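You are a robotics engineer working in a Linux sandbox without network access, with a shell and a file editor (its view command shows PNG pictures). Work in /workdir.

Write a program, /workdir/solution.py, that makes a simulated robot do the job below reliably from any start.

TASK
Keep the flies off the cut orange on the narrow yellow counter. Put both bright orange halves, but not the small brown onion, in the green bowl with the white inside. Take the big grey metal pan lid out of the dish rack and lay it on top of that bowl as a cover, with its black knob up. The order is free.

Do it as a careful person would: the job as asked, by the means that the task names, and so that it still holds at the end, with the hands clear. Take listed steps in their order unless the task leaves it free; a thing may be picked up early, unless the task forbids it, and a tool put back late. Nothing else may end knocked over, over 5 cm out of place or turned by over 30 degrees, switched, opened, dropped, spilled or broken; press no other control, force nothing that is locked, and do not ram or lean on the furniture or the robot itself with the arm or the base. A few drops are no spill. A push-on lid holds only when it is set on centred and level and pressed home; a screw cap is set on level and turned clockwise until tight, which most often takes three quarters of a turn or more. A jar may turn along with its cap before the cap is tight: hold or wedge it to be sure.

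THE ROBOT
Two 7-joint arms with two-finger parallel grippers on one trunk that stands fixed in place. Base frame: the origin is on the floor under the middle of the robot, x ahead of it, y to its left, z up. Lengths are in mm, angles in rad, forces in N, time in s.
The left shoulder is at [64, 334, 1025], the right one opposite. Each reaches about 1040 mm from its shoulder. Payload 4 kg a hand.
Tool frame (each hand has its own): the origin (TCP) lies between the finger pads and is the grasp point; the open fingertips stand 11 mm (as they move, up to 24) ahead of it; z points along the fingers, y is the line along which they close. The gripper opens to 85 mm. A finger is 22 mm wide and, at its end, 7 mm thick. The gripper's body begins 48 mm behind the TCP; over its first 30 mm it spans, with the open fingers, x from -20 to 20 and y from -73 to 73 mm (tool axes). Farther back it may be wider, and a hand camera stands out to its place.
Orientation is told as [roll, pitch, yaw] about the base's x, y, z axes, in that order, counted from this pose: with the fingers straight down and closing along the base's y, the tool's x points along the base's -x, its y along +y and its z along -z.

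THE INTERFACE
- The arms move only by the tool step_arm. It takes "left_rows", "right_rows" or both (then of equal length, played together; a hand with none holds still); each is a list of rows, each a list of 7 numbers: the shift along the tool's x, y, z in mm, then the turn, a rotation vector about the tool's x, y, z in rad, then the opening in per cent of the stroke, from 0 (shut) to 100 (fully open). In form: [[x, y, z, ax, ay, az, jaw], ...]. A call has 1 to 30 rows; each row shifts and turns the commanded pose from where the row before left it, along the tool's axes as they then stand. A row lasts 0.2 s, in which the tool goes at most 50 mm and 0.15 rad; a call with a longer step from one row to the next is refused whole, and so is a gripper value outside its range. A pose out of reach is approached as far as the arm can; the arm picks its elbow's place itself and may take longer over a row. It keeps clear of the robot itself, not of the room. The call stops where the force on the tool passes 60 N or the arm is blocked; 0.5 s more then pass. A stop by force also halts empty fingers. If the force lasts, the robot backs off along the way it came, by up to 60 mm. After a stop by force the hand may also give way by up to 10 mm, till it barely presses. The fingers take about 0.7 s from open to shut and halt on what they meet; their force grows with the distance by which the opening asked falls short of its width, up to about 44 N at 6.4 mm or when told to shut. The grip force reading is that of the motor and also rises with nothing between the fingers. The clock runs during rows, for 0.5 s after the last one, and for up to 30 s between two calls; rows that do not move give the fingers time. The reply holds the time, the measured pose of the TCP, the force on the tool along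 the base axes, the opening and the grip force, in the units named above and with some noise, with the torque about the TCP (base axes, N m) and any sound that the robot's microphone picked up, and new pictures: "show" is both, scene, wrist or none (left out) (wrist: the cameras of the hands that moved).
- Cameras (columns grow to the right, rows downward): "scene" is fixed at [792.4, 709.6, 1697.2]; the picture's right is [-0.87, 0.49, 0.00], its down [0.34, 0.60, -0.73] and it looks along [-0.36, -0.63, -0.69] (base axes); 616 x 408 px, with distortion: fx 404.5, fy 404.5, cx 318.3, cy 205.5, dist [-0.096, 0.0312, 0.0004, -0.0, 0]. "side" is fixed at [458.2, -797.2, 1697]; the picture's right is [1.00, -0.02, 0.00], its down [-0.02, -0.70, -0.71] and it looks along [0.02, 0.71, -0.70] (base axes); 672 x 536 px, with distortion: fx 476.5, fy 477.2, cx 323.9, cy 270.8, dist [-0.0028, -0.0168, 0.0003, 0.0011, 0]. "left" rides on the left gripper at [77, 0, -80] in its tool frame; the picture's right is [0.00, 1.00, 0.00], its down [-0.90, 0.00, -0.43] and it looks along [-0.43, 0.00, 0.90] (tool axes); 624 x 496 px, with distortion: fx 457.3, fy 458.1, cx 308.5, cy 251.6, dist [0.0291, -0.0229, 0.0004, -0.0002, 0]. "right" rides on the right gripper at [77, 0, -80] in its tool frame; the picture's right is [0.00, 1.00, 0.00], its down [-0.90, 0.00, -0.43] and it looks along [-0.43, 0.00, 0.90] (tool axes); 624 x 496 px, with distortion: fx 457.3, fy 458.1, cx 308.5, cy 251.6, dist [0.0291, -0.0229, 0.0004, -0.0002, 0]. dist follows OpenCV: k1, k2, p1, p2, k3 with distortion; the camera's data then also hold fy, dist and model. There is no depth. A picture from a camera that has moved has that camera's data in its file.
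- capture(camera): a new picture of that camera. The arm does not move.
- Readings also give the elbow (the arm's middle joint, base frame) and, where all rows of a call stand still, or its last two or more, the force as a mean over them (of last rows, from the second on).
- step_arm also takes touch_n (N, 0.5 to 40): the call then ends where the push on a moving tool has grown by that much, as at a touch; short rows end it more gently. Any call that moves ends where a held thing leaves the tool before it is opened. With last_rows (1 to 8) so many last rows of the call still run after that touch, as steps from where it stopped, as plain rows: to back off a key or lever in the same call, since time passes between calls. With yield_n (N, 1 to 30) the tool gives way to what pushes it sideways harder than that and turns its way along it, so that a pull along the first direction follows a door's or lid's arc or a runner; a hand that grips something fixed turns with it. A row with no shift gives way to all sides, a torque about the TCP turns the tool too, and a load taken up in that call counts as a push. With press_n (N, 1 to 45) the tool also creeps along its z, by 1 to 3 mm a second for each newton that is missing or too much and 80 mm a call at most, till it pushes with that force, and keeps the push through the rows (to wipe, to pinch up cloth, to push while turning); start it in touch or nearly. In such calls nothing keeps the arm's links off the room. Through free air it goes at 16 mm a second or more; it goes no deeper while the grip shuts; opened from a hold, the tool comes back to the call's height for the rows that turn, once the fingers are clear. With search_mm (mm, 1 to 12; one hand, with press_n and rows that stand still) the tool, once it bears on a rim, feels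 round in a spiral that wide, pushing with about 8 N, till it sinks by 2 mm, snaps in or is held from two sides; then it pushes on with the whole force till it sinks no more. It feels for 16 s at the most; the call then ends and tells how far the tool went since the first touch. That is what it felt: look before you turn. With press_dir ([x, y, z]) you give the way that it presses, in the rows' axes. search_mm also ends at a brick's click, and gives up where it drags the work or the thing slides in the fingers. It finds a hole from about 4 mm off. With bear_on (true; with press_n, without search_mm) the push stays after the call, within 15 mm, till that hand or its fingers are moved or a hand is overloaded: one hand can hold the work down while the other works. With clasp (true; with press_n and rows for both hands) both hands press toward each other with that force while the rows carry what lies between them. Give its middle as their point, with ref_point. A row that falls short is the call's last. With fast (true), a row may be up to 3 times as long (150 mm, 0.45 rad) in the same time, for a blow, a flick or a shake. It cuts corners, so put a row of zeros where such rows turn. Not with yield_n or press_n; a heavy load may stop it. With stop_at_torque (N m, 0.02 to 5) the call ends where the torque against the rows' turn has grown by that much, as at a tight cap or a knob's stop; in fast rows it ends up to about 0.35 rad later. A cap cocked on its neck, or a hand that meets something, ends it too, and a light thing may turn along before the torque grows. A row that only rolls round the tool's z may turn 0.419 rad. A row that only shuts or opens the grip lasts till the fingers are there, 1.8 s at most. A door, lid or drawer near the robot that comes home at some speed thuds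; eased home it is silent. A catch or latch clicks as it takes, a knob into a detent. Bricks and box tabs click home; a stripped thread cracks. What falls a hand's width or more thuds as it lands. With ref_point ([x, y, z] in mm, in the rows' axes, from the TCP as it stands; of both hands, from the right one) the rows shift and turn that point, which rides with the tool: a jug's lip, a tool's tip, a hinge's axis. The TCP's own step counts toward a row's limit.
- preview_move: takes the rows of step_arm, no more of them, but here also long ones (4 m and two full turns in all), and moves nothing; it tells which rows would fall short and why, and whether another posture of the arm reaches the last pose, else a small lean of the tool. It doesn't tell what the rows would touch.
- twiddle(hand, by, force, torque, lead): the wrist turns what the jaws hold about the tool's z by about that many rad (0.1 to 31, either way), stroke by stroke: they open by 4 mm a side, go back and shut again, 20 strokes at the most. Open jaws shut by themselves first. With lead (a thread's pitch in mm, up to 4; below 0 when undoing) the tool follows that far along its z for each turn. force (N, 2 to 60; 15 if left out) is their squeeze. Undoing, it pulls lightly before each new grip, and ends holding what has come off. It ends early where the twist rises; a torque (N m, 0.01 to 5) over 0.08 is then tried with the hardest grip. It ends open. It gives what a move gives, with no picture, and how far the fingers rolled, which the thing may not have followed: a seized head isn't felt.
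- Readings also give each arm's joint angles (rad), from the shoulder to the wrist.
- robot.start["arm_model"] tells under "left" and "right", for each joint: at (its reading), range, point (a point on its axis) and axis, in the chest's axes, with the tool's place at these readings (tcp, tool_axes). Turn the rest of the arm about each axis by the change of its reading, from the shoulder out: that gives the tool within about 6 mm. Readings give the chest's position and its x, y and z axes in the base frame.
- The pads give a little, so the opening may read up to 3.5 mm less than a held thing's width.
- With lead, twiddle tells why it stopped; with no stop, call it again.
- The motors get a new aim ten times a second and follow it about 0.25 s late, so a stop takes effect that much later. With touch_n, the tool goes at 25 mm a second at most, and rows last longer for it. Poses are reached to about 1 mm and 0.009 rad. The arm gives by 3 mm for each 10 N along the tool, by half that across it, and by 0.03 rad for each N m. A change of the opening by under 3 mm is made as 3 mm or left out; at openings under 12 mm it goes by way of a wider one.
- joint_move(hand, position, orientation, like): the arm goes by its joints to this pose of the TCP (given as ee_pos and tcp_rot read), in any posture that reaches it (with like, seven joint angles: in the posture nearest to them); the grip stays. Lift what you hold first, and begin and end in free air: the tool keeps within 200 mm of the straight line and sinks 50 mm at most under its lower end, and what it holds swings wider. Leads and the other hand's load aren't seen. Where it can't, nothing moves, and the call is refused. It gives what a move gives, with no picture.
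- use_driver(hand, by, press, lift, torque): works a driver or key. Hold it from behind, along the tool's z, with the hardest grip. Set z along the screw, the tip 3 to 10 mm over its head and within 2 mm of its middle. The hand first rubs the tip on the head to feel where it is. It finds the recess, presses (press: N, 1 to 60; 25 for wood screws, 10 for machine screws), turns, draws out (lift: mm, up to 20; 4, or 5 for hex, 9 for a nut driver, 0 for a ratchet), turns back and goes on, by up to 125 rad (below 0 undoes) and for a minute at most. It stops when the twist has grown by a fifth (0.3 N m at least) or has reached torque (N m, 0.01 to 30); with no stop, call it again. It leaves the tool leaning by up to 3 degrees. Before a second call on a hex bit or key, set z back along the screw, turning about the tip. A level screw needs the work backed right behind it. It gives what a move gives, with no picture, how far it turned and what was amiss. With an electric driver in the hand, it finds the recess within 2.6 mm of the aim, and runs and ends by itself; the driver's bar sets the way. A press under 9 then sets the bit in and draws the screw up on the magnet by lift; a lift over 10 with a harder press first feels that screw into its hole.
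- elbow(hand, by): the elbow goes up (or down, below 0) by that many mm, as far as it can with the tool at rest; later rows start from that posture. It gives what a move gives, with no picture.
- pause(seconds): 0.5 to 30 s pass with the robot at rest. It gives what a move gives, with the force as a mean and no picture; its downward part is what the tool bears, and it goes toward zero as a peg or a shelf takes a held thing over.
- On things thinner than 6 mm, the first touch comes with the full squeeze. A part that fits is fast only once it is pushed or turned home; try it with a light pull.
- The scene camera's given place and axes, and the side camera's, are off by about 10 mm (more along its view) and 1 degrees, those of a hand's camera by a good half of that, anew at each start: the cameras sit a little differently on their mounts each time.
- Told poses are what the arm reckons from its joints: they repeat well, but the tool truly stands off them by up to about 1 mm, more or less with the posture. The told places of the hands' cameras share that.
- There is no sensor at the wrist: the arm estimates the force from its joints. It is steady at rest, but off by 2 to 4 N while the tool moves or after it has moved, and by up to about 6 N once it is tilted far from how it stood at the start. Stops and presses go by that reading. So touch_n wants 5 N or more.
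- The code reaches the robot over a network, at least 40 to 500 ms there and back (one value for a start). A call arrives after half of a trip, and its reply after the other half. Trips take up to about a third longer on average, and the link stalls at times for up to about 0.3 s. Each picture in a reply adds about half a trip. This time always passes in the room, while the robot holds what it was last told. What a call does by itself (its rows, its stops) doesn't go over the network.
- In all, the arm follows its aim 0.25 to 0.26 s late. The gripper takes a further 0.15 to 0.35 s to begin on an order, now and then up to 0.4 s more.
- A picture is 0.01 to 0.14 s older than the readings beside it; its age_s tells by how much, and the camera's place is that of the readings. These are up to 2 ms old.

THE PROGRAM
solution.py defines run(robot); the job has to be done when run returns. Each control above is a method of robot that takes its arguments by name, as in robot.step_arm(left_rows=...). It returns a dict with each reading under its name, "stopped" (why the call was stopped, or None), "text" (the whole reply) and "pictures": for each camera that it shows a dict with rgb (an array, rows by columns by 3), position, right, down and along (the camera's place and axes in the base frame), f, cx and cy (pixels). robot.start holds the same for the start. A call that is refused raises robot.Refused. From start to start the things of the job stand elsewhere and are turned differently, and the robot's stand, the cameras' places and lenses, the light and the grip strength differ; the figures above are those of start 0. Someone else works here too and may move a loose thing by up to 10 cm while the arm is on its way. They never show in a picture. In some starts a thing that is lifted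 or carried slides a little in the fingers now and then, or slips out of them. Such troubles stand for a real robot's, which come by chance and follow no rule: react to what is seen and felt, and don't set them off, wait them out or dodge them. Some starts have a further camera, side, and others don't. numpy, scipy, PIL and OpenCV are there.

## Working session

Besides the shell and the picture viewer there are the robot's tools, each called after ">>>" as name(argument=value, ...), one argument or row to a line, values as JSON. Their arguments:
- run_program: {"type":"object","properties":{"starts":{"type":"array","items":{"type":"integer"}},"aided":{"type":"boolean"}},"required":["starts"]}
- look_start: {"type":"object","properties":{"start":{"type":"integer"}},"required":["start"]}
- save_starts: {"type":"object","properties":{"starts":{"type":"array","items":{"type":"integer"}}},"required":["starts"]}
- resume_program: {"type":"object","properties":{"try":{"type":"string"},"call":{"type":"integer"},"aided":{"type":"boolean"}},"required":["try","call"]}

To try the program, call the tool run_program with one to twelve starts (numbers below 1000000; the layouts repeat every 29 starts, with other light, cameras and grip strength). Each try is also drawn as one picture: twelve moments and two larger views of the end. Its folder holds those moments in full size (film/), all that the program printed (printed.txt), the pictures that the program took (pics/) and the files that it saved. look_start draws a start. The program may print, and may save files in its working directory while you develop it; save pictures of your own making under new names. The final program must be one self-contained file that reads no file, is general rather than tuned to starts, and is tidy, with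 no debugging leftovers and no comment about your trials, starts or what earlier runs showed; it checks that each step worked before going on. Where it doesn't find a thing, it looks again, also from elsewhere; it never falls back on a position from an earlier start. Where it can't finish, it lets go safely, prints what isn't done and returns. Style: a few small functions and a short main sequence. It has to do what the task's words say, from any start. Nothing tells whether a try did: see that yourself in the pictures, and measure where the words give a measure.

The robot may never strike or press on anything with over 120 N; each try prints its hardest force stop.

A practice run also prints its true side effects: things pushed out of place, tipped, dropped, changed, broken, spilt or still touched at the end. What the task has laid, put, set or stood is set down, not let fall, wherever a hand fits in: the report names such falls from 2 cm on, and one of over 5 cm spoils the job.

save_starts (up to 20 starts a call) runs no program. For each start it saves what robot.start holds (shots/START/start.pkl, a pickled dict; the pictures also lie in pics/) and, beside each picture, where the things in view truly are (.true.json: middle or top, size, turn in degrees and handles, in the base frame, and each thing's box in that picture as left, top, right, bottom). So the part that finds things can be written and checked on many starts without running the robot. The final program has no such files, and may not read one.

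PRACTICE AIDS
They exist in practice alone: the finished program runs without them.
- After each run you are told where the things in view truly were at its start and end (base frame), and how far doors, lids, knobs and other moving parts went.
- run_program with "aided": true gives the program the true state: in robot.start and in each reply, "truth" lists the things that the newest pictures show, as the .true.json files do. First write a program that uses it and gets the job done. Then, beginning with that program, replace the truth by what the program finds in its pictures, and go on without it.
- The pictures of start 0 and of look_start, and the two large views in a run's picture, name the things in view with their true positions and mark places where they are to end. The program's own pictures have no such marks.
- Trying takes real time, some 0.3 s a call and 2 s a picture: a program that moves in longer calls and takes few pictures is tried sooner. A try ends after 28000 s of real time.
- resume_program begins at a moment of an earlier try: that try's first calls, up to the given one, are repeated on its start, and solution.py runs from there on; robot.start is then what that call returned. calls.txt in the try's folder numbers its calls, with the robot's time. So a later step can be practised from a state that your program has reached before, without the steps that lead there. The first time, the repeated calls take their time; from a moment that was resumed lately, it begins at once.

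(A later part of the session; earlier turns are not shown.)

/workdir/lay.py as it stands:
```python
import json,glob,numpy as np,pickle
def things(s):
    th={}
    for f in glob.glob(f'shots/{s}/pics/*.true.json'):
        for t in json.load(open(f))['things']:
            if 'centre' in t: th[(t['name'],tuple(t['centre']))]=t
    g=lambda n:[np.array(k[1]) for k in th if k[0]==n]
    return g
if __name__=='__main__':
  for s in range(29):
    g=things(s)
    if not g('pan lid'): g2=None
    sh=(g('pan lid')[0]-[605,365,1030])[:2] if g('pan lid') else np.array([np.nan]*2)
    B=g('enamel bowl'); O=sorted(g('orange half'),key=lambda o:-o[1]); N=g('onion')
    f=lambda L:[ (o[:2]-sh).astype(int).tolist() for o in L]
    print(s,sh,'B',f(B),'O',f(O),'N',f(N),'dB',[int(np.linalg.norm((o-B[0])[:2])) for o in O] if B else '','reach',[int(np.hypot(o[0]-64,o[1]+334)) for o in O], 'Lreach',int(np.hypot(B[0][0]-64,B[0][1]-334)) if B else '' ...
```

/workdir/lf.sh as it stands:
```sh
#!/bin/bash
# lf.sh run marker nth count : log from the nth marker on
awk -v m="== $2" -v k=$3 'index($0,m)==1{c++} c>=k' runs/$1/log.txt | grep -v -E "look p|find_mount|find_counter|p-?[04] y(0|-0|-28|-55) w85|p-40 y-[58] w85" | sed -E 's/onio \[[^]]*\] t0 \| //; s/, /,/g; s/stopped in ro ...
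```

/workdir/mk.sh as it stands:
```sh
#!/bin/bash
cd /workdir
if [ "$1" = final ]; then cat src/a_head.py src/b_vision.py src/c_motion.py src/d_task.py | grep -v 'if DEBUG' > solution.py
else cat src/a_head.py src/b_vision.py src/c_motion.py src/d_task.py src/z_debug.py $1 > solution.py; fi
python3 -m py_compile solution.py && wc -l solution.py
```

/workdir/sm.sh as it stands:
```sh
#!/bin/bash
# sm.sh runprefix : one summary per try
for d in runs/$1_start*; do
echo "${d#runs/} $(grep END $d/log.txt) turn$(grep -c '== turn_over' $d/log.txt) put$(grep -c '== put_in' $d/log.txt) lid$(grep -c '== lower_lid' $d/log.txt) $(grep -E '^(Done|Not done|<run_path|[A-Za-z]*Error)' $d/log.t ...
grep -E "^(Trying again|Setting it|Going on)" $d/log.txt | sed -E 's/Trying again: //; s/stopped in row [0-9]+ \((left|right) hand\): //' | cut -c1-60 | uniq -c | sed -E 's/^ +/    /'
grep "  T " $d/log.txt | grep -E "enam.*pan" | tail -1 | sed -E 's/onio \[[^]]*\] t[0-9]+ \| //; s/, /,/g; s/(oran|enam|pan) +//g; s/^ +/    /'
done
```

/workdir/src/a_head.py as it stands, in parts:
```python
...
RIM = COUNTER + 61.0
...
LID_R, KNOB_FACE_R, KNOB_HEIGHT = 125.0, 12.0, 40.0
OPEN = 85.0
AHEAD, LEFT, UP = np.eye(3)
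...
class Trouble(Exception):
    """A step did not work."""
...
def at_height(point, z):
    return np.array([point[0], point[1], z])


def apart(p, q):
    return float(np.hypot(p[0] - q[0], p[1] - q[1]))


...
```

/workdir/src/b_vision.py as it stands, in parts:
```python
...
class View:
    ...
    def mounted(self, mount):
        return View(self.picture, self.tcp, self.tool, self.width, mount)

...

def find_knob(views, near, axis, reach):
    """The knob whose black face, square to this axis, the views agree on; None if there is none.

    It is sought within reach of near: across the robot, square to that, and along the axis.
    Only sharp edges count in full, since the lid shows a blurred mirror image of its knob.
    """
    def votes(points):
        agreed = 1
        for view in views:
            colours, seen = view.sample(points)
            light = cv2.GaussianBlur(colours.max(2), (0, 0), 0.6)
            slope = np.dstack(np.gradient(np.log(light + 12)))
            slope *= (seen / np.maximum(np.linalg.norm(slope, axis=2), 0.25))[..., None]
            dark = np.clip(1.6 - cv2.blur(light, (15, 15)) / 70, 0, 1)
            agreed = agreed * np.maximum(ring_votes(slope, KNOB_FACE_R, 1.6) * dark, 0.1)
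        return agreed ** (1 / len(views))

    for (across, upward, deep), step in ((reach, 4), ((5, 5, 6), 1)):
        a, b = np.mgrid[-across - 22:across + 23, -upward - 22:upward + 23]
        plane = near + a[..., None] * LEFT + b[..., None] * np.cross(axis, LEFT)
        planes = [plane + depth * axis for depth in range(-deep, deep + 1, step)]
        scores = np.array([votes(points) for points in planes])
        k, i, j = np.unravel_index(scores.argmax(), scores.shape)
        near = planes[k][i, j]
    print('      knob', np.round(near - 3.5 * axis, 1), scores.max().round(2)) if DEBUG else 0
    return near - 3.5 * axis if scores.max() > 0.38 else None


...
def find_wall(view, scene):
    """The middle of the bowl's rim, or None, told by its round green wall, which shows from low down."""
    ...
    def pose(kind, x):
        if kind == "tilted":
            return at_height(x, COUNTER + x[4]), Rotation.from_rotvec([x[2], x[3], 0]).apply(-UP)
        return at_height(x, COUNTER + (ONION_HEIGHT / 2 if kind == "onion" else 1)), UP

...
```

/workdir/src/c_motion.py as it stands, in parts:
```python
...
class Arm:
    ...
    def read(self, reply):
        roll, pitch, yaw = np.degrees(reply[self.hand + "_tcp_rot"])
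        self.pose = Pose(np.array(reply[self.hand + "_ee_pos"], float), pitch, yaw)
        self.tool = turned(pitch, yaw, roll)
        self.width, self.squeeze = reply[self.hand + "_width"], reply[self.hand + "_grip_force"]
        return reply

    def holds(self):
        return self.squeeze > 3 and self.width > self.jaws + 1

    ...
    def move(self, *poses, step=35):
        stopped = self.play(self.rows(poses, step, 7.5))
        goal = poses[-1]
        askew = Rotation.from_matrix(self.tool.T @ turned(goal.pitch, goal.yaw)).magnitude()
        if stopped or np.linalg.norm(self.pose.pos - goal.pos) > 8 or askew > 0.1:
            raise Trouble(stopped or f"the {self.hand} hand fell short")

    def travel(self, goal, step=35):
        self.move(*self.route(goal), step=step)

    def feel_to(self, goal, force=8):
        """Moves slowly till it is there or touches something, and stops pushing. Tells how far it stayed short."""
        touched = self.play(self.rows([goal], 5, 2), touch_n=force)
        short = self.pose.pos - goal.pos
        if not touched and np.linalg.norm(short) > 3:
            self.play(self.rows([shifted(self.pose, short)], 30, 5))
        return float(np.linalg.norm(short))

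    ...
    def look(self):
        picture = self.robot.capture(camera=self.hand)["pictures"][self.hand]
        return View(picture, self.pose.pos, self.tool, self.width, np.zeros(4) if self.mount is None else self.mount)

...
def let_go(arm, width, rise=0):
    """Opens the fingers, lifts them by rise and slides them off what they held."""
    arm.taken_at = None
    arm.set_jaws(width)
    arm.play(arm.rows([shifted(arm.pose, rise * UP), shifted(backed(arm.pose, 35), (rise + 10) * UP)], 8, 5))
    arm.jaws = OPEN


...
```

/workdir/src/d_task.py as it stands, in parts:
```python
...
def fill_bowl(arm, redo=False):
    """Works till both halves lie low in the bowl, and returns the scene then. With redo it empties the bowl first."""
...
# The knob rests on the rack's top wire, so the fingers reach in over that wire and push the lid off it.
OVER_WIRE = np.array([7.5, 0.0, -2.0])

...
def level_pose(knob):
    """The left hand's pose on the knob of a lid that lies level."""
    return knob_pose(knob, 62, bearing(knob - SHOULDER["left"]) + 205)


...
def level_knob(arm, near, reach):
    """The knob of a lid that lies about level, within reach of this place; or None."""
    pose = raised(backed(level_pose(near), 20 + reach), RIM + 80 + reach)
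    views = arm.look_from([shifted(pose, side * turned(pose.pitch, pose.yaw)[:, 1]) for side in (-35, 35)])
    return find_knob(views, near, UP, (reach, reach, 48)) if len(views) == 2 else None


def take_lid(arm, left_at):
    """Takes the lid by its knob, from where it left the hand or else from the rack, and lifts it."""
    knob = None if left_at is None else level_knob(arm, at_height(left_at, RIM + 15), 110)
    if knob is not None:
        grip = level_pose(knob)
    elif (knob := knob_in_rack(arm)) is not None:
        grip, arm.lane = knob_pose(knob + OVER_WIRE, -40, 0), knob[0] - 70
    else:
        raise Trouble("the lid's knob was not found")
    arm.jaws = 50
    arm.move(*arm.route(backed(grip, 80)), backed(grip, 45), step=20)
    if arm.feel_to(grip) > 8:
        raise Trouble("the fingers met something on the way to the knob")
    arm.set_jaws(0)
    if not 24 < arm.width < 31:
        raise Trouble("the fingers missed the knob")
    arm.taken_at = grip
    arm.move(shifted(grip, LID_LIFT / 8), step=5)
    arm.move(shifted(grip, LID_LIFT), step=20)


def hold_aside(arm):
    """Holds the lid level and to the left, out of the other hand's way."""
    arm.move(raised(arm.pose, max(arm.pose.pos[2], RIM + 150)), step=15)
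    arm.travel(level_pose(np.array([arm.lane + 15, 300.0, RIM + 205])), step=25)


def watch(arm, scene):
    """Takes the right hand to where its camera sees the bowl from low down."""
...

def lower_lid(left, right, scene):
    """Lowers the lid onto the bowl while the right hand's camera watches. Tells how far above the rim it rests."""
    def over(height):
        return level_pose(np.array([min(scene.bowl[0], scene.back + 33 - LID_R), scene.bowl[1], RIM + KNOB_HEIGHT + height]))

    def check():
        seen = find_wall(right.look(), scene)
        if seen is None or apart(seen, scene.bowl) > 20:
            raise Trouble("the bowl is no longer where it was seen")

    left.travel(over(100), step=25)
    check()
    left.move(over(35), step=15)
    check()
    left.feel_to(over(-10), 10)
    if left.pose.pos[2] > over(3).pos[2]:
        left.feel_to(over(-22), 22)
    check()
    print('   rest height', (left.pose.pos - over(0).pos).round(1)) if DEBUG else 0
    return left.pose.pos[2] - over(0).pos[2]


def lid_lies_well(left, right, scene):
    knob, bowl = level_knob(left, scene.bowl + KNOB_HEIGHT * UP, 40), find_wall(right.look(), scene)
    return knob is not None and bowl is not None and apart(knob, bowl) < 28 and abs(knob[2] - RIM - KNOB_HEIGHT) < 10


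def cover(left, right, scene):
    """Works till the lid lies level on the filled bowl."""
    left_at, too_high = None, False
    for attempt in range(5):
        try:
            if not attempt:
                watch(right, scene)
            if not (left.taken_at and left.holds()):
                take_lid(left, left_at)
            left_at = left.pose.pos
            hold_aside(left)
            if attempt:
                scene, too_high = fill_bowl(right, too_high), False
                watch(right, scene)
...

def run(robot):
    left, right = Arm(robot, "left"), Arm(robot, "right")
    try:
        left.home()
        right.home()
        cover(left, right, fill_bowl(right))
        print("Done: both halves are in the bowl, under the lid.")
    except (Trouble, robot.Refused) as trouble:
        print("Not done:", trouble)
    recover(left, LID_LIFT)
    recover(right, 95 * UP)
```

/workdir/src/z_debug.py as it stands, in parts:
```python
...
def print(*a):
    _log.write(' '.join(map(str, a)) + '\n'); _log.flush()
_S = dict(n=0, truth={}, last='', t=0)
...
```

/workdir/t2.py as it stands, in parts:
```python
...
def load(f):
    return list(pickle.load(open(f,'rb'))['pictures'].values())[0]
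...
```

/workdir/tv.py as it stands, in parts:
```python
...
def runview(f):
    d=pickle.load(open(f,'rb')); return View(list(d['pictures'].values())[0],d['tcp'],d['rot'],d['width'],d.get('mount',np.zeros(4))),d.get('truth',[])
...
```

```bash
cd /workdir && ./lf.sh 023_start18 take_lid 1 50 140 | sed -E 's/^  T .*\| /  T /; s/the force on the tool changed.*/TOUCH/' | uniq | awk '/== lower_lid/{exit} {print}' | head -40
```

```text
== take_lid 163.2
      knob [ 586.6  365.  1022.7] 0.66
      knob [ 587.1  365.  1022.8] 0.67
 l  5  [564,365,1062] p-40 y-0 w50.3/50 g0.0 F[2,1,0] t176 
 l  9t [589,366,1035] p-40 y-0 w50.3/50 g0.1 F[3,0,2] t178 row 9 TOUCH
  T [609,365,1029] t105
Trying again: the fingers met something on the way to the knob
 l  3  [588,365,1034] p-40 y-0 w85.2/85 g0.1 F[3,0,0] t180 
  T [609,365,1030] t105
 l  7  [566,365,1071] p-40 y-0 w85.2/85 g0.0 F[3,2,-1] t182 
== take_lid 182.1
      knob [ 591.   365.  1021.8] 0.68
      knob [ 590.2  365.  1022.6] 0.7
 l  5  [567,366,1062] p-40 y0 w50.3/50 g0.0 F[2,1,0] t198 
 l 10t [597,365,1026] p-40 y0 w50.3/50 g0.1 F[3,0,0] t201 
  T [613,366,1027] t108
 l  3  [596,365,1027] p-40 y-0 w27.5/0 g38.0 F[1,2,0] t203 
  T [614,365,1028] t108
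 l  5  [593,365,1046] p-40 y0 w27.5/0 g38.2 F[3,1,-4] t204 
  T [610,365,1047] t107
 l  7  [555,366,1177] p-40 y-0 w27.5/0 g37.7 F[3,0,-3] t206 
  T [573,366,1178] t107
== hold_aside 206.4
 l  1  [556,366,1177] p-40 y-0 w27.5/0 g37.9 F[3,0,-2] t207 
  T [573,366,1178] t108
 l 36  [529,297,1161] p62 y-159 w27.5/0 g37.8 F[3,1,-4] t216 
  T [531,298,1144] t5
 r 48  [505,-130,1170] p-0 y-0 w84.8/85 g0.0 F[2,-2,0] t227 
  T [532,298,1144] t5
  T [532,299,1144] t5
 r  6  [510,-368,1169] p0 y-28 w84.8/85 g0.1 F[1,-2,0] t230 
  T [532,298,1144] t5
 r  6  [489,-601,1161] p-4 y-55 w84.8/85 g0.1 F[0,-1,1] t232 
   find_bowl [ 536.7 -146.5]
   find_fruit h [520,-127,924] t169 s1.19 | h [562,-178,932] t125 s1.18 | o [565,-710,921] t0 s1.17
== watch 231.7
 r 53  [432,-330,990] p-50 y60 w84.8/85 g0.1 F[-1,-1,0] t245 
```

```bash
cd /workdir && for d in runs/020_* runs/023_*; do r=${d#runs/}; echo "$r $(./lf.sh $r take_lid 1 12 200 | grep -E 'knob|t \[' | sed -n '2,3p' | sed -E 's/ +/ /g; s/p-40 y-?[01] w[^ ]* g[^ ]*//; s/ t[0-9]+ ?//; s/row.*/TOUCH/' | tr '\n' ' ') $(./lf.sh $r hold_aside 1 6 200 | grep '  T' | tail -1 | sed -E 's/.*\| //; s/\[[0-9]+,[0-9]+,//') |$(grep knob $d/log.txt | grep -v look | tail -1 | awk '{print $(NF-1), $NF}')"; done
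```

```text
020_start1  knob [ 586.6 366. 1024.8] 0.71  l 9t [593,366,1030]  F[-2,2,2]  1142] t3 |993.5] 0.48
020_start13  knob [ 637.3 365. 1024.9] 0.68  l 9t [643,365,1030]  F[-2,0,2]  1143] t3 |994.5] 0.45
020_start2  knob [ 588.7 466. 1024.3] 0.72  l 9t [595,466,1028]  F[-2,-2,2]  1143] t4 |995.5] 0.48
020_start22  knob [ 587.5 364. 1025. ] 0.7  l 9t [594,364,1030]  F[-1,1,-2]  1143] t3 |995.5] 0.45
020_start26  knob [ 585.6 365. 1024.5] 0.68  l 9t [592,364,1031]  F[0,0,2]  1142] t3 |992.5] 0.47
020_start3  knob [ 587.5 416. 1025. ] 0.67  l 9t [594,416,1030]  F[-1,-1,3]  1142] t5 |998.5] 0.47
020_start4  knob [ 585.9 416. 1023.5] 0.7  l 10t [594,416,1030]  F[1,1,2]  1142] t3 |996.5] 0.48
020_start5  knob [ 589.7 415. 1024.6] 0.68  l 9t [596,415,1030]  F[-2,1,-1]  1141] t1 |995.5] 0.48
020_start6  knob [ 586.6 516. 1024.8] 0.69  l 10t [593,516,1031]  F[-2,0,-2]  1143] t3 |994.5] 0.48
020_start7  knob [ 639.2 415. 1025.4] 0.61  l 9t [644,415,1030]  F[-3,1,-1]  1141] t15 |992.5] 0.4
023_start10  knob [ 587.8 468. 1024. ] 0.65  l 9t [594,467,1030]  F[-2,0,2]  1135] t5 |994.5] 0.44
023_start11  knob [ 586.6 366. 1024.8] 0.69  l 10t [593,366,1031]  F[1,0,2]  1141] t3 |994.5] 0.47
023_start12  knob [ 585.9 366. 1023.5] 0.68  l 9t [589,366,1034]  F[6,-1,-2]TOUCH  1142] t2 |994.5] 0.48
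023_start14  knob [ 637.3 416. 1024.9] 0.68  l 9t [643,416,1030]  F[0,0,0]  1143] t2 |996.5] 0.47
023_start16  knob [ 638.7 414. 1023.2] 0.7  l 9t [644,414,1028]  F[-1,0,0]  1140] t4 |995.5] 0.5
023_start17  knob [ 638.2 415. 1025.1] 0.67  l 9t [644,414,1031]  F[-1,3,1]  1142] t3 |995.5] 0.49
023_start18  knob [ 587.1 365. 1022.8] 0.67  l 9t [589,366,1035]  F[3,0,2]TOUCH  1144] t5 |995.5] 0.48
023_start19  knob [ 587.8 415. 1024. ] 0.73  l 9t [594,414,1030]  F[-2,2,-2]  1140] t7 |993.5] 0.5
023_start8  knob [ 586.6 366. 1024.8] 0.7  l 9t [594,366,1030]  F[0,1,-2]  1143] t3 |995.5] 0.46
023_start9  knob [ 637.3 466. 1024.9] 0.7  l 10t [643,467,1031]  F[1,0,2]  1143] t4 |993.5] 0.44
```

```bash
cd /workdir && cat > t14.py <<'E'
from tv import *
import io,contextlib
from multiprocessing import Pool
DEBUG=1
RACK_AXIS = np.array([-np.cos(np.radians(15)), 0.0, -np.sin(np.radians(15))])
def sc(*a):
    b=io.StringIO()
    with contextlib.redirect_stdout(b): find_knob(*a)
    return b.getvalue().split()[-1]
def job(d):
    R=sorted(glob.glob(d+'/p*knob_in_rack*')); L=sorted(glob.glob(d+'/p*level_knob*'))[-2:]
    m=pickle.load(open(R[3],'rb'))['mount']
    rv=[runview(f)[0].mounted(m) for f in R[:3]]; lv=[runview(f)[0].mounted(m) for f in L]
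    T={t['name']:np.array(t['centre'],float) for t in runview(R[0])[1]}; lid=T['pan lid']
    B=[np.array(t['centre'],float) for t in runview(L[0])[1] if t['name']=='pan lid'][0]
    return d[5:], [sc(rv,lid+[0,s*170,0],RACK_AXIS,(110,70,80)) for s in(-1,1)], [sc(lv,at_height(B,971)+[0,s*150,0],UP,(90,110,48)) for s in(-1,1)]
if __name__=='__main__':
    with Pool(2) as p:
        for r in p.map(job,sorted(glob.glob('runs/02[03]_*'))): print(*r)
E
OMP_NUM_THREADS=1 python3 t14.py | tr -d "'[],"
```

```text
multiprocessing.pool.RemoteTraceback: 
"""
Traceback (most recent call last):
  File "/workdir/t14.py", line 16, in job
    return d[5:], [sc(rv,lid+[0,s*170,0],RACK_AXIS,(110,70,80)) for s in(-1,1)], [sc(lv,at_height(B,971)+[0,s*150,0],UP,(90,110,48)) for s in(-1,1)]
                   ~~^^^^^^^^^^^^^^^^^^^^^^^^^^^^^^^^^^^^^^^^^^
  File "/workdir/t14.py", line 9, in sc
    return b.getvalue().split()[-1]
           ~~~~~~~~~~~~~~~~~~~~^^^^
IndexError: list index out of range
"""

The above exception was the direct cause of the following exception:

Traceback (most recent call last):
  File "/workdir/t14.py", line 19, in <module>
    for r in p.map(job,sorted(glob.glob('runs/02[03]_*'))): print(*r)
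             ~~~~~^^^^^^^^^^^^^^^^^^^^^^^^^^^^^^^^^^^^^^^^
IndexError: list index out of range
```

```bash
cd /workdir && sed -i 's/^DEBUG=1$//' t14.py && D=1 OMP_NUM_THREADS=1 python3 t14.py | tr -d "'[],"
```

```text
020_start1 0.25 0.21 0.18 0.18
020_start13 0.42 0.17 0.13 0.16
020_start2 0.35 0.22 0.18 0.14
020_start22 0.25 0.18 0.12 0.13
020_start26 0.25 0.23 0.17 0.14
020_start3 0.37 0.21 0.11 0.18
020_start4 0.33 0.18 0.1 0.15
020_start5 0.34 0.21 0.18 0.14
020_start6 0.31 0.21 0.15 0.19
020_start7 0.31 0.18 0.17 0.16
023_start10 0.34 0.23 0.13 0.28
023_start11 0.28 0.22 0.17 0.13
023_start12 0.29 0.19 0.14 0.17
023_start14 0.4 0.2 0.13 0.16
023_start16 0.44 0.22 0.11 0.14
023_start17 0.44 0.21 0.12 0.13
023_start18 0.3 0.2 0.17 0.15
023_start19 0.34 0.17 0.15 0.13
023_start8 0.3 0.26 0.14 0.15
023_start9 0.35 0.24 0.11 0.18
```

```bash
cd /workdir && python3 - <<'E'
p='src/b_vision.py'; s=open(p).read()
s=s.replace('''def find_knob(views, near, axis, reach):
    """The knob whose black face, square to this axis, the views agree on; None if there is none.
''','''def find_knob(views, near, axis, reach, least=0.48):
    """The knob whose black face, square to this axis, the views agree on; None if less of its edge shows than least.
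''')
s=s.replace("scores.max() > 0.38","scores.max() > least")
open(p,'w').write(s)
p='src/d_task.py'; s=open(p).read()
s=s.replace("OVER_WIRE = np.array([7.5, 0.0, -2.0])","OVER_WIRE = np.array([8.0, 0.0, -1.0])")
s=s.replace("find_knob(views, near, UP, (reach, reach, 48)) if","find_knob(views, near, UP, (reach, reach, 48), least=0.32) if")
old=s[s.index("def lower_lid("):s.index("def run(robot)")]
new='''def lower_lid(left, right, scene):
    """Lowers the lid onto the bowl while the right hand's camera watches; it presses a half that stands up level."""
    def over(height):
        return level_pose(np.array([min(scene.bowl[0], scene.back + 33 - LID_R), scene.bowl[1], RIM + KNOB_HEIGHT + height]))

    def check():
        seen = find_wall(right.look(), scene)
        if seen is None or apart(seen, scene.bowl) > 20:
            raise Trouble("the bowl is no longer where it was seen")

    left.travel(over(100), step=25)
    check()
    left.move(over(35), step=15)
    check()
    left.feel_to(over(-10), 10)
    if left.holds() and left.pose.pos[2] > over(3).pos[2]:
        left.feel_to(over(-22), 22)
    check()
    print('   rest height', (left.pose.pos - over(0).pos).round(1)) if DEBUG else 0


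def lid_gap(left, right, scene):
    """Checks that the lid lies over the middle of the bowl, and tells how far above the rim it rests."""
    knob, bowl = level_knob(left, scene.bowl + KNOB_HEIGHT * UP, 40), find_wall(right.look(), scene)
    if knob is None or bowl is None or apart(knob, bowl) > 28 or knob[2] < RIM + KNOB_HEIGHT - 12:
        raise Trouble("the lid does not lie over the bowl")
    return knob[2] - RIM - KNOB_HEIGHT


def cover(left, right, scene):
    """Works till the lid lies level on the filled bowl."""
    left_at, too_high = None, False
    for attempt in range(5):
        try:
            if not attempt:
                watch(right, scene)
            if not (left.taken_at and left.holds()):
                take_lid(left, left_at)
            left_at = left.pose.pos
            hold_aside(left)
            if attempt:
                scene, too_high = fill_bowl(right, too_high), False
                watch(right, scene)
            lower_lid(left, right, scene)
            left_at = left.pose.pos
            let_go(left, 52, rise=7)
            too_high = lid_gap(left, right, scene) > 5
            if too_high:
                raise Trouble("the lid rests on the orange")
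            return
        except Trouble as trouble:
            print("Trying again:", trouble)
            if not (left.taken_at and left.holds()):
                left_at = left.pose.pos if left.taken_at else left_at
                let_go(left, OPEN)
    if left.taken_at:
        hold_aside(left)
    raise Trouble("the lid is not on the bowl")


'''
s=s.replace(old,new)
open(p,'w').write(s)
E
./mk.sh; ./lf.sh 023_start10 put_in_bowl 2 1 >/dev/null; grep -h "onio" runs/023_start10/log.txt | grep -o "onio \[[^]]*\]" | uniq -c; grep -n -E "onio \[6" runs/023_start10/log.txt | head -1 | cut -d: -f1
```

```text
991 solution.py
    105 onio [632, -530, 921]
5
```

```bash
cd /workdir && cat src/x_lid.py; (cat src/x_lid.py; cat <<'E'
_gap0 = lid_gap
def lid_gap(left, right, scene):
    g = _gap0(left, right, scene); print('   gap', g)
    _S['gaps'] = _S.get('gaps', 0) + 1
    return g + (10 if _S['gaps'] == 1 else 0)
E
) > src/x_retake.py; ./mk.sh src/x_retake.py
```

```text
def _run0(robot):
    left, right = Arm(robot, "left"), Arm(robot, "right")
    left.home(); right.home()
    scene = survey(right)
    globals()['fill_bowl'] = lambda arm, redo: survey(arm)
    try:
        cover(left, right, scene); print("Done")
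    except Trouble as t:
        print("Not done", t)
    recover(left, LID_LIFT); recover(right, 95 * UP)
1006 solution.py
```

>>> run_program(
  starts=[10,26,6],
  aided=true,
)

```text
start 10: the program ran to its end; ended at 189 s after 106 calls; force stops 0; side effects: none; picture: runs/024_start10/film.png
truly, at the start (base frame, mm): orange half middle [498.0, -281.0, 915.0], turned 110.0 degrees; enamel bowl middle [564.0, -101.0, 925.0], turned -118.0 degrees; orange half middle [559.0, -414.0, 914.0], turned -168.0 degrees; pan lid middle [605.0, 465.0, 1030.0], turned 180.0 degrees; left hutch door middle [726.0, -303.0, 1199.0], slid to 0.0 (shut 0.0, open 500.0); dish soap bottle middle [735.0, 88.0, 1026.0], turned 0.0 degrees; salad bowl middle [705.0, 245.0, 1002.0], turned 0.0 degrees; mixing bowl middle [705.0, 245.0, 962.0], turned 0.0 degrees
truly, at the end (base frame, mm): orange half middle [498.0, -281.0, 915.0], turned 110.0 degrees; enamel bowl middle [564.0, -101.0, 925.0], turned -118.0 degrees; orange half middle [559.0, -414.0, 914.0], turned -168.0 degrees; pan lid middle [568.0, -102.0, 978.0], turned 169.0 degrees; left hutch door middle [726.0, -303.0, 1199.0], slid to 0.0 (shut 0.0, open 500.0); salad bowl middle [705.0, 245.0, 1002.0], turned 0.0 degrees; mixing bowl middle [705.0, 245.0, 962.0], turned 0.0 degrees; onion middle [632.0, -530.0, 921.0], turned 0.0 degrees
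truly, parts that move: left hutch door slides from 0 (shut) to 500 (open) mm: 0 at the start, 0 to 0 on the way, 0 at the end; right hutch door slides from 0 (shut) to 500 (open) mm: 0 at the start, 0 to 0 on the way, 0 at the end; counter drawer slides from 0 (shut) to 312 (open) mm: 45 at the start, 45 to 45 on the way, 45 at the end

start 26: the program ran to its end; ended at 196 s after 105 calls; force stops 0; side effects: none; picture: runs/024_start26/film.png
truly, at the start (base frame, mm): orange half middle [551.0, -536.0, 914.0], turned 92.0 degrees; enamel bowl middle [583.0, -356.0, 925.0], turned 45.0 degrees; orange half middle [534.0, -731.0, 914.0], turned -99.0 degrees; pan lid middle [605.0, 365.0, 1030.0], turned 180.0 degrees; dish soap bottle middle [735.0, -12.0, 1026.0], turned 0.0 degrees; left hutch door middle [726.0, -403.0, 1199.0], slid to 0.0 (shut 0.0, open 500.0); salad bowl middle [705.0, 145.0, 1002.0], turned 0.0 degrees; mixing bowl middle [705.0, 145.0, 962.0], turned 0.0 degrees
truly, at the end (base frame, mm): orange half middle [551.0, -536.0, 914.0], turned 92.0 degrees; enamel bowl middle [584.0, -356.0, 925.0], turned 44.0 degrees; orange half middle [534.0, -731.0, 914.0], turned -99.0 degrees; pan lid middle [581.0, -352.0, 978.0], turned 152.0 degrees; left hutch door middle [726.0, -403.0, 1199.0], slid to 0.0 (shut 0.0, open 500.0); salad bowl middle [705.0, 145.0, 1002.0], turned 0.0 degrees; mixing bowl middle [705.0, 145.0, 962.0], turned 0.0 degrees
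truly, parts that move: left hutch door slides from 0 (shut) to 500 (open) mm: 0 at the start, 0 to 0 on the way, 0 at the end; counter drawer slides from 0 (shut) to 312 (open) mm: 45 at the start, 45 to 45 on the way, 45 at the end; right hutch door slides from 0 (shut) to 500 (open) mm: 0 at the start, 0 to 0 on the way, 0 at the end

start 6: the program ran to its end; ended at 190 s after 105 calls; force stops 0; side effects: none; picture: runs/024_start6/film.png
truly, at the start (base frame, mm): orange half middle [529.0, -231.0, 914.0], turned 48.0 degrees; enamel bowl middle [563.0, 26.0, 925.0], turned -164.0 degrees; orange half middle [589.0, -416.0, 914.0], turned -162.0 degrees; pan lid middle [605.0, 515.0, 1030.0], turned 180.0 degrees; left hutch door middle [726.0, -253.0, 1199.0], slid to 0.0 (shut 0.0, open 500.0)
truly, at the end (base frame, mm): orange half middle [529.0, -231.0, 914.0], turned 48.0 degrees; enamel bowl middle [563.0, 26.0, 925.0], turned -164.0 degrees; orange half middle [589.0, -416.0, 914.0], turned -162.0 degrees; pan lid middle [565.0, 25.0, 978.0], turned 175.0 degrees; left hutch door middle [726.0, -253.0, 1199.0], slid to 0.0 (shut 0.0, open 500.0); salad bowl middle [705.0, 295.0, 1002.0], turned 0.0 degrees; onion middle [563.0, -527.0, 921.0], turned 0.0 degrees; mixing bowl middle [705.0, 295.0, 962.0], turned 0.0 degrees; dish soap bottle middle [735.0, 138.0, 1026.0], turned 0.0 degrees
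truly, parts that move: left hutch door slides from 0 (shut) to 500 (open) mm: 0 at the start, 0 to 0 on the way, 0 at the end; counter drawer slides from 0 (shut) to 312 (open) mm: 45 at the start, 45 to 45 on the way, 45 at the end; right hutch door slides from 0 (shut) to 500 (open) mm: 0 at the start, 0 to 0 on the way, 0 at the end
```

```bash
cd /workdir && ./sm.sh 024; for s in 10 26; do ./lf.sh 024_start$s take_lid 2 30 140 | sed -E 's/^  T .*\| /  T /; s/the force on the tool changed.*/TOUCH/' | uniq | awk '/== lower_lid/{exit} {print}' | head -20; done
```

```text
024_start10 END 189.3 turn0 put0 lid2 Done
    1 the lid rests on the orange
    T [564,-101,925] t0 | [498,-281,915] t1 | [559,-414,914] t0 | [568,-102,978] t0
024_start26 END 196.2 turn0 put0 lid2 Done
    1 the lid rests on the orange
    T [584,-356,925] t0 | [551,-536,914] t0 | [534,-731,914] t0 | [581,-352,978] t0
024_start6 END 189.8 turn0 put0 lid2 Done
    1 the lid rests on the orange
    T [563,26,925] t0 | [529,-231,914] t0 | [589,-416,914] t0 | [565,25,978] t0
== take_lid 90.5
 l  3  [450,-30,1146] p62 y164 w85.1/85 g0.2 F[-1,-2,-2] t92 
 l  2  [431,-98,1145] p62 y164 w85.1/85 g0.1 F[-1,-1,-1] t93 
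      knob [ 567.  -104.1  990.5] 0.5
 l  9  [522,-91,1012] p62 y163 w50.4/50 g0.0 F[-2,-2,0] t97 
 l 10t [559,-103,995] p62 y164 w50.7/50 g1.3 F[-4,0,6] t99 
  T [571,-103,978] t0
 l  1  [559,-103,995] p62 y164 w50.4/50 g0.1 F[0,-1,1] t100 
 l  3  [558,-104,996] p62 y164 w27.6/0 g33.1 F[-2,0,1] t102 
  T [571,-108,978] t0
 l  3  [556,-102,1007] p62 y164 w27.6/0 g33.0 F[-1,0,-4] t103 
  T [569,-106,988] t0
 l  7  [520,-102,1141] p62 y165 w27.6/0 g32.5 F[0,-2,-4] t105 
  T [531,-105,1117] t1
== hold_aside 105.2
 l  1  [520,-102,1140] p62 y164 w27.6/0 g32.7 F[-1,-1,-4] t106 
  T [529,-105,1112] t2
 l 17  [527,298,1164] p62 y-160 w27.6/0 g32.7 F[0,-1,-4] t110 
  T [537,301,1135] t1
  T [537,301,1134] t1
== take_lid 98.8
 l  3  [484,-260,1145] p62 y151 w85.3/85 g0.0 F[1,1,1] t100 
 l  2  [452,-322,1148] p62 y152 w85.3/85 g0.1 F[2,0,0] t102 
      knob [ 581.6 -354.2  991.5] 0.51
 l  9  [539,-334,1011] p62 y152 w50.4/50 g0.0 F[3,0,0] t106 
 l  9t [575,-351,995] p62 y151 w50.4/50 g0.6 F[0,0,4] t108 
  T [582,-353,978] t0
 l  1  [576,-351,995] p62 y151 w50.4/50 g0.0 F[1,0,1] t109 
 l  3  [576,-350,996] p62 y152 w27.7/0 g34.6 F[0,1,3] t111 
  T [582,-354,978] t0
 l  3  [570,-352,1008] p62 y152 w27.7/0 g34.4 F[0,1,-4] t112 
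  T [577,-355,990] t0
 l  7  [536,-351,1141] p62 y151 w27.7/0 g34.6 F[3,1,-3] t114 
  T [543,-354,1123] t0
== hold_aside 114.5
 l  1  [536,-350,1141] p62 y151 w27.7/0 g34.9 F[3,1,-3] t115 
  T [543,-353,1123] t0
 l 26  [527,297,1158] p62 y-159 w27.7/0 g35.2 F[1,0,-3] t122 
  T [533,299,1140] t0
  T [533,300,1140] t0
```

```bash
cd /workdir && sed -i 's/        grip = level_pose(knob)$/        grip = level_pose(knob + 2 * UP)/' src/d_task.py && ./mk.sh
```

```text
991 solution.py
```

>>> run_program(
  starts=[29,44,20,21,23,24,25,27,57],
  aided=true,
)

```text
start 29: the program ran to its end; ended at 313 s after 187 calls; force stops 0; side effects: none; picture: runs/025_start29/film.png
truly, at the start (base frame, mm): orange half middle [600.0, -339.0, 914.0], turned -68.0 degrees; enamel bowl middle [564.0, -142.0, 925.0], turned 179.0 degrees; orange half middle [580.0, -461.0, 914.0], turned -119.0 degrees; pan lid middle [605.0, 365.0, 1030.0], turned 180.0 degrees; left hutch door middle [726.0, -403.0, 1199.0], slid to 0.0 (shut 0.0, open 500.0); salad bowl middle [705.0, 145.0, 1002.0], turned 0.0 degrees; mixing bowl middle [705.0, 145.0, 962.0], turned 0.0 degrees; dish soap bottle middle [735.0, -12.0, 1026.0], turned 0.0 degrees; onion middle [563.0, -571.0, 921.0], turned 0.0 degrees
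truly, at the end (base frame, mm): orange half middle [584.0, -168.0, 923.0], turned 176.0 degrees; enamel bowl middle [564.0, -141.0, 925.0], turned 179.0 degrees; orange half middle [544.0, -116.0, 934.0], turned 104.0 degrees; pan lid middle [561.0, -139.0, 979.0], turned 161.0 degrees; left hutch door middle [726.0, -403.0, 1199.0], slid to 0.0 (shut 0.0, open 500.0); onion middle [563.0, -571.0, 921.0], turned 0.0 degrees; salad bowl middle [705.0, 145.0, 1002.0], turned 0.0 degrees; mixing bowl middle [705.0, 145.0, 962.0], turned 0.0 degrees
truly, parts that move: left hutch door slides from 0 (shut) to 500 (open) mm: 0 at the start, 0 to 0 on the way, 0 at the end; counter drawer slides from 0 (shut) to 312 (open) mm: 45 at the start, 45 to 45 on the way, 45 at the end; right hutch door slides from 0 (shut) to 500 (open) mm: 0 at the start, 0 to 0 on the way, 0 at the end

start 44: the program ran to its end; ended at 358 s after 190 calls; force stops 0; side effects: none; picture: runs/025_start44/film.png
truly, at the start (base frame, mm): orange half middle [592.0, -362.0, 914.0], turned 44.0 degrees; enamel bowl middle [630.0, -105.0, 925.0], turned 85.0 degrees; orange half middle [691.0, -450.0, 914.0], turned 178.0 degrees; pan lid middle [655.0, 415.0, 1030.0], turned 180.0 degrees; dish soap bottle middle [785.0, 38.0, 1026.0], turned 0.0 degrees; salad bowl middle [755.0, 195.0, 1002.0], turned 0.0 degrees; mixing bowl middle [755.0, 195.0, 962.0], turned 0.0 degrees; left hutch door middle [776.0, -353.0, 1199.0], slid to 0.0 (shut 0.0, open 500.0); onion middle [613.0, -510.0, 921.0], turned 0.0 degrees
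truly, at the end (base frame, mm): orange half middle [646.0, -133.0, 923.0], turned 3.0 degrees; enamel bowl middle [630.0, -105.0, 925.0], turned 86.0 degrees; orange half middle [613.0, -77.0, 936.0], turned 168.0 degrees; pan lid middle [629.0, -104.0, 978.0], turned 167.0 degrees; left hutch door middle [776.0, -353.0, 1199.0], slid to 0.0 (shut 0.0, open 500.0); onion middle [613.0, -510.0, 921.0], turned 0.0 degrees; salad bowl middle [755.0, 195.0, 1002.0], turned 0.0 degrees
truly, parts that move: left hutch door slides from 0 (shut) to 500 (open) mm: 0 at the start, 0 to 0 on the way, 0 at the end; right hutch door slides from 0 (shut) to 500 (open) mm: 0 at the start, 0 to 0 on the way, 0 at the end; counter drawer slides from 0 (shut) to 312 (open) mm: 45 at the start, 45 to 45 on the way, 45 at the end

start 20: the program ran to its end; ended at 285 s after 169 calls; force stops 0; side effects: none; picture: runs/025_start20/film.png
truly, at the start (base frame, mm): orange half middle [682.0, -317.0, 914.0], turned 14.0 degrees; enamel bowl middle [587.0, -123.0, 925.0], turned 110.0 degrees; orange half middle [650.0, -452.0, 914.0], turned 39.0 degrees; pan lid middle [655.0, 465.0, 1030.0], turned 180.0 degrees
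truly, at the end (base frame, mm): orange half middle [597.0, -155.0, 924.0], turned -8.0 degrees; enamel bowl middle [588.0, -123.0, 925.0], turned 110.0 degrees; orange half middle [577.0, -93.0, 935.0], turned -54.0 degrees; pan lid middle [585.0, -125.0, 979.0], turned 162.0 degrees; left hutch door middle [776.0, -303.0, 1199.0], slid to 0.0 (shut 0.0, open 500.0); salad bowl middle [754.0, 245.0, 1002.0], turned 0.0 degrees; mixing bowl middle [754.0, 245.0, 962.0], turned 0.0 degrees
truly, parts that move: left hutch door slides from 0 (shut) to 500 (open) mm: 0 at the start, 0 to 0 on the way, 0 at the end; right hutch door slides from 0 (shut) to 500 (open) mm: 0 at the start, 0 to 0 on the way, 0 at the end; counter drawer slides from 0 (shut) to 312 (open) mm: 45 at the start, 45 to 45 on the way, 45 at the end

start 21: the program ran to its end; ended at 441 s after 246 calls; force stops 0; side effects: none; picture: runs/025_start21/film.png
truly, at the start (base frame, mm): orange half middle [526.0, -392.0, 914.0], turned 126.0 degrees; enamel bowl middle [563.0, -45.0, 925.0], turned -156.0 degrees; orange half middle [510.0, -551.0, 914.0], turned -70.0 degrees; pan lid middle [605.0, 465.0, 1030.0], turned 180.0 degrees; left hutch door middle [726.0, -303.0, 1199.0], slid to 0.0 (shut 0.0, open 500.0); dish soap bottle middle [735.0, 88.0, 1026.0], turned 0.0 degrees; salad bowl middle [705.0, 245.0, 1002.0], turned 0.0 degrees; mixing bowl middle [705.0, 245.0, 962.0], turned 0.0 degrees
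truly, at the end (base frame, mm): orange half middle [584.0, -73.0, 924.0], turned -149.0 degrees; enamel bowl middle [564.0, -46.0, 925.0], turned -156.0 degrees; orange half middle [543.0, -22.0, 934.0], turned 57.0 degrees; pan lid middle [565.0, -50.0, 979.0], turned 168.0 degrees; left hutch door middle [726.0, -303.0, 1199.0], slid to 0.0 (shut 0.0, open 500.0); salad bowl middle [705.0, 245.0, 1002.0], turned 0.0 degrees; mixing bowl middle [705.0, 245.0, 962.0], turned 0.0 degrees
truly, parts that move: left hutch door slides from 0 (shut) to 500 (open) mm: 0 at the start, 0 to 0 on the way, 0 at the end; right hutch door slides from 0 (shut) to 500 (open) mm: 0 at the start, 0 to 0 on the way, 0 at the end; counter drawer slides from 0 (shut) to 312 (open) mm: 45 at the start, 45 to 45 on the way, 45 at the end

start 23: the program ran to its end; ended at 279 s after 170 calls; force stops 0; side effects: none; picture: runs/025_start23/film.png
truly, at the start (base frame, mm): orange half middle [568.0, -350.0, 914.0], turned -175.0 degrees; enamel bowl middle [535.0, -214.0, 925.0], turned -179.0 degrees; orange half middle [503.0, -550.0, 914.0], turned -136.0 degrees; pan lid middle [605.0, 365.0, 1030.0], turned 180.0 degrees; left hutch door middle [726.0, -403.0, 1199.0], slid to 0.0 (shut 0.0, open 500.0); salad bowl middle [705.0, 145.0, 1002.0], turned 0.0 degrees; dish soap bottle middle [735.0, -12.0, 1026.0], turned 0.0 degrees; mixing bowl middle [705.0, 145.0, 962.0], turned 0.0 degrees
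truly, at the end (base frame, mm): orange half middle [557.0, -240.0, 923.0], turned -57.0 degrees; enamel bowl middle [535.0, -214.0, 925.0], turned -179.0 degrees; orange half middle [514.0, -191.0, 935.0], turned 133.0 degrees; pan lid middle [533.0, -216.0, 978.0], turned 156.0 degrees; left hutch door middle [726.0, -403.0, 1199.0], slid to 0.0 (shut 0.0, open 500.0); salad bowl middle [705.0, 145.0, 1002.0], turned 0.0 degrees; mixing bowl middle [705.0, 145.0, 962.0], turned 0.0 degrees
truly, parts that move: left hutch door slides from 0 (shut) to 500 (open) mm: 0 at the start, 0 to 0 on the way, 0 at the end; counter drawer slides from 0 (shut) to 312 (open) mm: 45 at the start, 45 to 45 on the way, 45 at the end; right hutch door slides from 0 (shut) to 500 (open) mm: 0 at the start, 0 to 0 on the way, 0 at the end

start 24: the program ran to its end; ended at 384 s after 192 calls; force stops 0; side effects: none; picture: runs/025_start24/film.png
truly, at the start (base frame, mm): orange half middle [506.0, -455.0, 914.0], turned -61.0 degrees; enamel bowl middle [556.0, -116.0, 925.0], turned -37.0 degrees; orange half middle [627.0, -583.0, 914.0], turned -77.0 degrees; pan lid middle [605.0, 365.0, 1030.0], turned 180.0 degrees; dish soap bottle middle [735.0, -12.0, 1026.0], turned 0.0 degrees; salad bowl middle [705.0, 145.0, 1002.0], turned 0.0 degrees; mixing bowl middle [705.0, 145.0, 962.0], turned 0.0 degrees; left hutch door middle [726.0, -403.0, 1199.0], slid to 0.0 (shut 0.0, open 500.0)
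truly, at the end (base frame, mm): orange half middle [587.0, -128.0, 923.0], turned 73.0 degrees; enamel bowl middle [557.0, -117.0, 925.0], turned -37.0 degrees; orange half middle [530.0, -98.0, 935.0], turned 110.0 degrees; pan lid middle [554.0, -115.0, 978.0], turned 163.0 degrees; left hutch door middle [726.0, -403.0, 1199.0], slid to 0.0 (shut 0.0, open 500.0); salad bowl middle [705.0, 145.0, 1002.0], turned 0.0 degrees; mixing bowl middle [705.0, 145.0, 962.0], turned 0.0 degrees
truly, parts that move: left hutch door slides from 0 (shut) to 500 (open) mm: 0 at the start, 0 to 0 on the way, 0 at the end; counter drawer slides from 0 (shut) to 312 (open) mm: 45 at the start, 45 to 45 on the way, 45 at the end; right hutch door slides from 0 (shut) to 500 (open) mm: 0 at the start, 0 to 0 on the way, 0 at the end

start 25: the program ran to its end; ended at 376 s after 229 calls; force stops 0; side effects: none; picture: runs/025_start25/film.png
truly, at the start (base frame, mm): orange half middle [550.0, -255.0, 914.0], turned 0.0 degrees; enamel bowl middle [557.0, -84.0, 925.0], turned 122.0 degrees; orange half middle [596.0, -374.0, 914.0], turned 109.0 degrees; pan lid middle [605.0, 415.0, 1030.0], turned 180.0 degrees; dish soap bottle middle [735.0, 38.0, 1026.0], turned 0.0 degrees; salad bowl middle [705.0, 195.0, 1002.0], turned 0.0 degrees; left hutch door middle [726.0, -353.0, 1199.0], slid to 0.0 (shut 0.0, open 500.0); mixing bowl middle [705.0, 195.0, 962.0], turned 0.0 degrees
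truly, at the end (base frame, mm): orange half middle [573.0, -111.0, 923.0], turned -12.0 degrees; enamel bowl middle [556.0, -83.0, 925.0], turned 123.0 degrees; orange half middle [538.0, -56.0, 935.0], turned -88.0 degrees; pan lid middle [554.0, -84.0, 979.0], turned 168.0 degrees; left hutch door middle [726.0, -353.0, 1199.0], slid to 0.0 (shut 0.0, open 500.0); onion middle [563.0, -495.0, 921.0], turned 0.0 degrees; salad bowl middle [705.0, 195.0, 1002.0], turned 0.0 degrees; mixing bowl middle [705.0, 195.0, 962.0], turned 0.0 degrees
truly, parts that move: left hutch door slides from 0 (shut) to 500 (open) mm: 0 at the start, 0 to 0 on the way, 0 at the end; counter drawer slides from 0 (shut) to 312 (open) mm: 45 at the start, 45 to 45 on the way, 45 at the end; right hutch door slides from 0 (shut) to 500 (open) mm: 0 at the start, 0 to 0 on the way, 0 at the end

start 27: the program ran to its end; ended at 304 s after 151 calls; force stops 0; side effects: none; picture: runs/025_start27/film.png
truly, at the start (base frame, mm): orange half middle [506.0, -283.0, 914.0], turned 70.0 degrees; enamel bowl middle [558.0, -112.0, 925.0], turned 16.0 degrees; orange half middle [610.0, -414.0, 914.0], turned -161.0 degrees; pan lid middle [605.0, 415.0, 1030.0], turned 180.0 degrees; left hutch door middle [726.0, -353.0, 1199.0], slid to 0.0 (shut 0.0, open 500.0); dish soap bottle middle [735.0, 38.0, 1026.0], turned 0.0 degrees; salad bowl middle [705.0, 195.0, 1002.0], turned 0.0 degrees; mixing bowl middle [705.0, 195.0, 962.0], turned 0.0 degrees; onion middle [563.0, -550.0, 921.0], turned 0.0 degrees
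truly, at the end (base frame, mm): orange half middle [573.0, -140.0, 923.0], turned -52.0 degrees; enamel bowl middle [557.0, -110.0, 925.0], turned 15.0 degrees; orange half middle [543.0, -82.0, 935.0], turned 166.0 degrees; pan lid middle [555.0, -111.0, 978.0], turned 165.0 degrees; left hutch door middle [726.0, -353.0, 1199.0], slid to 0.0 (shut 0.0, open 500.0); onion middle [563.0, -550.0, 921.0], turned 0.0 degrees; salad bowl middle [705.0, 195.0, 1002.0], turned 0.0 degrees; mixing bowl middle [705.0, 195.0, 962.0], turned 0.0 degrees
truly, parts that move: left hutch door slides from 0 (shut) to 500 (open) mm: 0 at the start, 0 to 0 on the way, 0 at the end; counter drawer slides from 0 (shut) to 312 (open) mm: 45 at the start, 45 to 45 on the way, 45 at the end; right hutch door slides from 0 (shut) to 500 (open) mm: 0 at the start, 0 to 0 on the way, 0 at the end

start 57: the program ran to its end; ended at 559 s after 254 calls; force stops 0; side effects: none; picture: runs/025_start57/film.png
truly, at the start (base frame, mm): orange half middle [550.0, -474.0, 914.0], turned 14.0 degrees; enamel bowl middle [587.0, -325.0, 925.0], turned 92.0 degrees; orange half middle [693.0, -550.0, 914.0], turned 78.0 degrees; pan lid middle [655.0, 465.0, 1030.0], turned 180.0 degrees; dish soap bottle middle [785.0, 88.0, 1026.0], turned 0.0 degrees; salad bowl middle [755.0, 245.0, 1002.0], turned 0.0 degrees; left hutch door middle [776.0, -303.0, 1199.0], slid to 0.0 (shut 0.0, open 500.0); mixing bowl middle [755.0, 245.0, 962.0], turned 0.0 degrees
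truly, at the end (base frame, mm): orange half middle [603.0, -354.0, 923.0], turned -16.0 degrees; enamel bowl middle [587.0, -325.0, 925.0], turned 92.0 degrees; orange half middle [572.0, -297.0, 935.0], turned -37.0 degrees; pan lid middle [584.0, -325.0, 978.0], turned 153.0 degrees; left hutch door middle [776.0, -303.0, 1199.0], slid to 0.0 (shut 0.0, open 500.0); salad bowl middle [755.0, 245.0, 1002.0], turned 0.0 degrees; mixing bowl middle [755.0, 245.0, 962.0], turned 0.0 degrees
truly, parts that move: left hutch door slides from 0 (shut) to 500 (open) mm: 0 at the start, 0 to 0 on the way, 0 at the end; right hutch door slides from 0 (shut) to 500 (open) mm: 0 at the start, 0 to 0 on the way, 0 at the end; counter drawer slides from 0 (shut) to 312 (open) mm: 45 at the start, 45 to 45 on the way, 45 at the end
```

```bash
cd /workdir; ./sm.sh 025; grep -h "rest height" runs/025_*/log.txt | sed -E 's/ *\]//' | awk '{printf "%s ", $NF}'
```

```text
025_start20 END 284.6 turn2 put3 lid1 Done: both halves are in the bowl, under the lid.
    1 the fingers closed on nothing
    T [588,-123,925] t0 | [577,-93,935] t177 | [597,-155,924] t155 | [585,-125,979] t0
025_start21 END 440.6 turn3 put6 lid1 Done: both halves are in the bowl, under the lid.
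    1 the half is no longer where it was seen
    1 the fingers closed on nothing
    3 the held thing left the tool; the commanded pose is now the 
    T [564,-46,925] t0 | [543,-22,934] t175 | [584,-73,924] t153 | [565,-50,979] t0
025_start23 END 278.8 turn2 put3 lid1 Done: both halves are in the bowl, under the lid.
    1 the fingers closed on nothing
    T [535,-214,925] t0 | [514,-191,935] t177 | [557,-240,923] t155 | [533,-216,978] t0
025_start24 END 383.3 turn4 put2 lid1 Done: both halves are in the bowl, under the lid.
    2 the held thing left the tool; the commanded pose is now the 
    T [557,-117,925] t0 | [530,-98,935] t177 | [587,-128,923] t155 | [554,-115,978] t0
025_start25 END 376.1 turn3 put5 lid1 Done: both halves are in the bowl, under the lid.
    2 the fingers closed on nothing
    2 the held thing left the tool; the commanded pose is now the 
    T [556,-83,925] t0 | [538,-56,935] t177 | [573,-111,923] t155 | [554,-84,979] t0
025_start27 END 304.0 turn2 put2 lid1 Done: both halves are in the bowl, under the lid.
    T [557,-110,925] t0 | [543,-82,935] t177 | [573,-140,923] t155 | [555,-111,978] t0
025_start29 END 313.3 turn4 put2 lid1 Done: both halves are in the bowl, under the lid.
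    1 the half is no longer where it was seen
    T [564,-141,925] t0 | [544,-116,934] t176 | [584,-168,923] t154 | [561,-139,979] t0
025_start44 END 357.6 turn3 put3 lid1 Done: both halves are in the bowl, under the lid.
    1 the held thing left the tool; the commanded pose is now the 
    T [630,-105,925] t0 | [613,-77,936] t179 | [646,-133,923] t155 | [629,-104,978] t0
025_start57 END 559.0 turn7 put2 lid1 Done: both halves are in the bowl, under the lid.
    1 the half is no longer where it was seen
    4 the held thing left the tool; the commanded pose is now the 
    T [587,-325,925] t0 | [572,-297,935] t177 | [603,-354,923] t155 | [584,-325,978] t0
1.2 3. 2.5 1.4 4.9 2.2 2.5 1.3 3.6 
```

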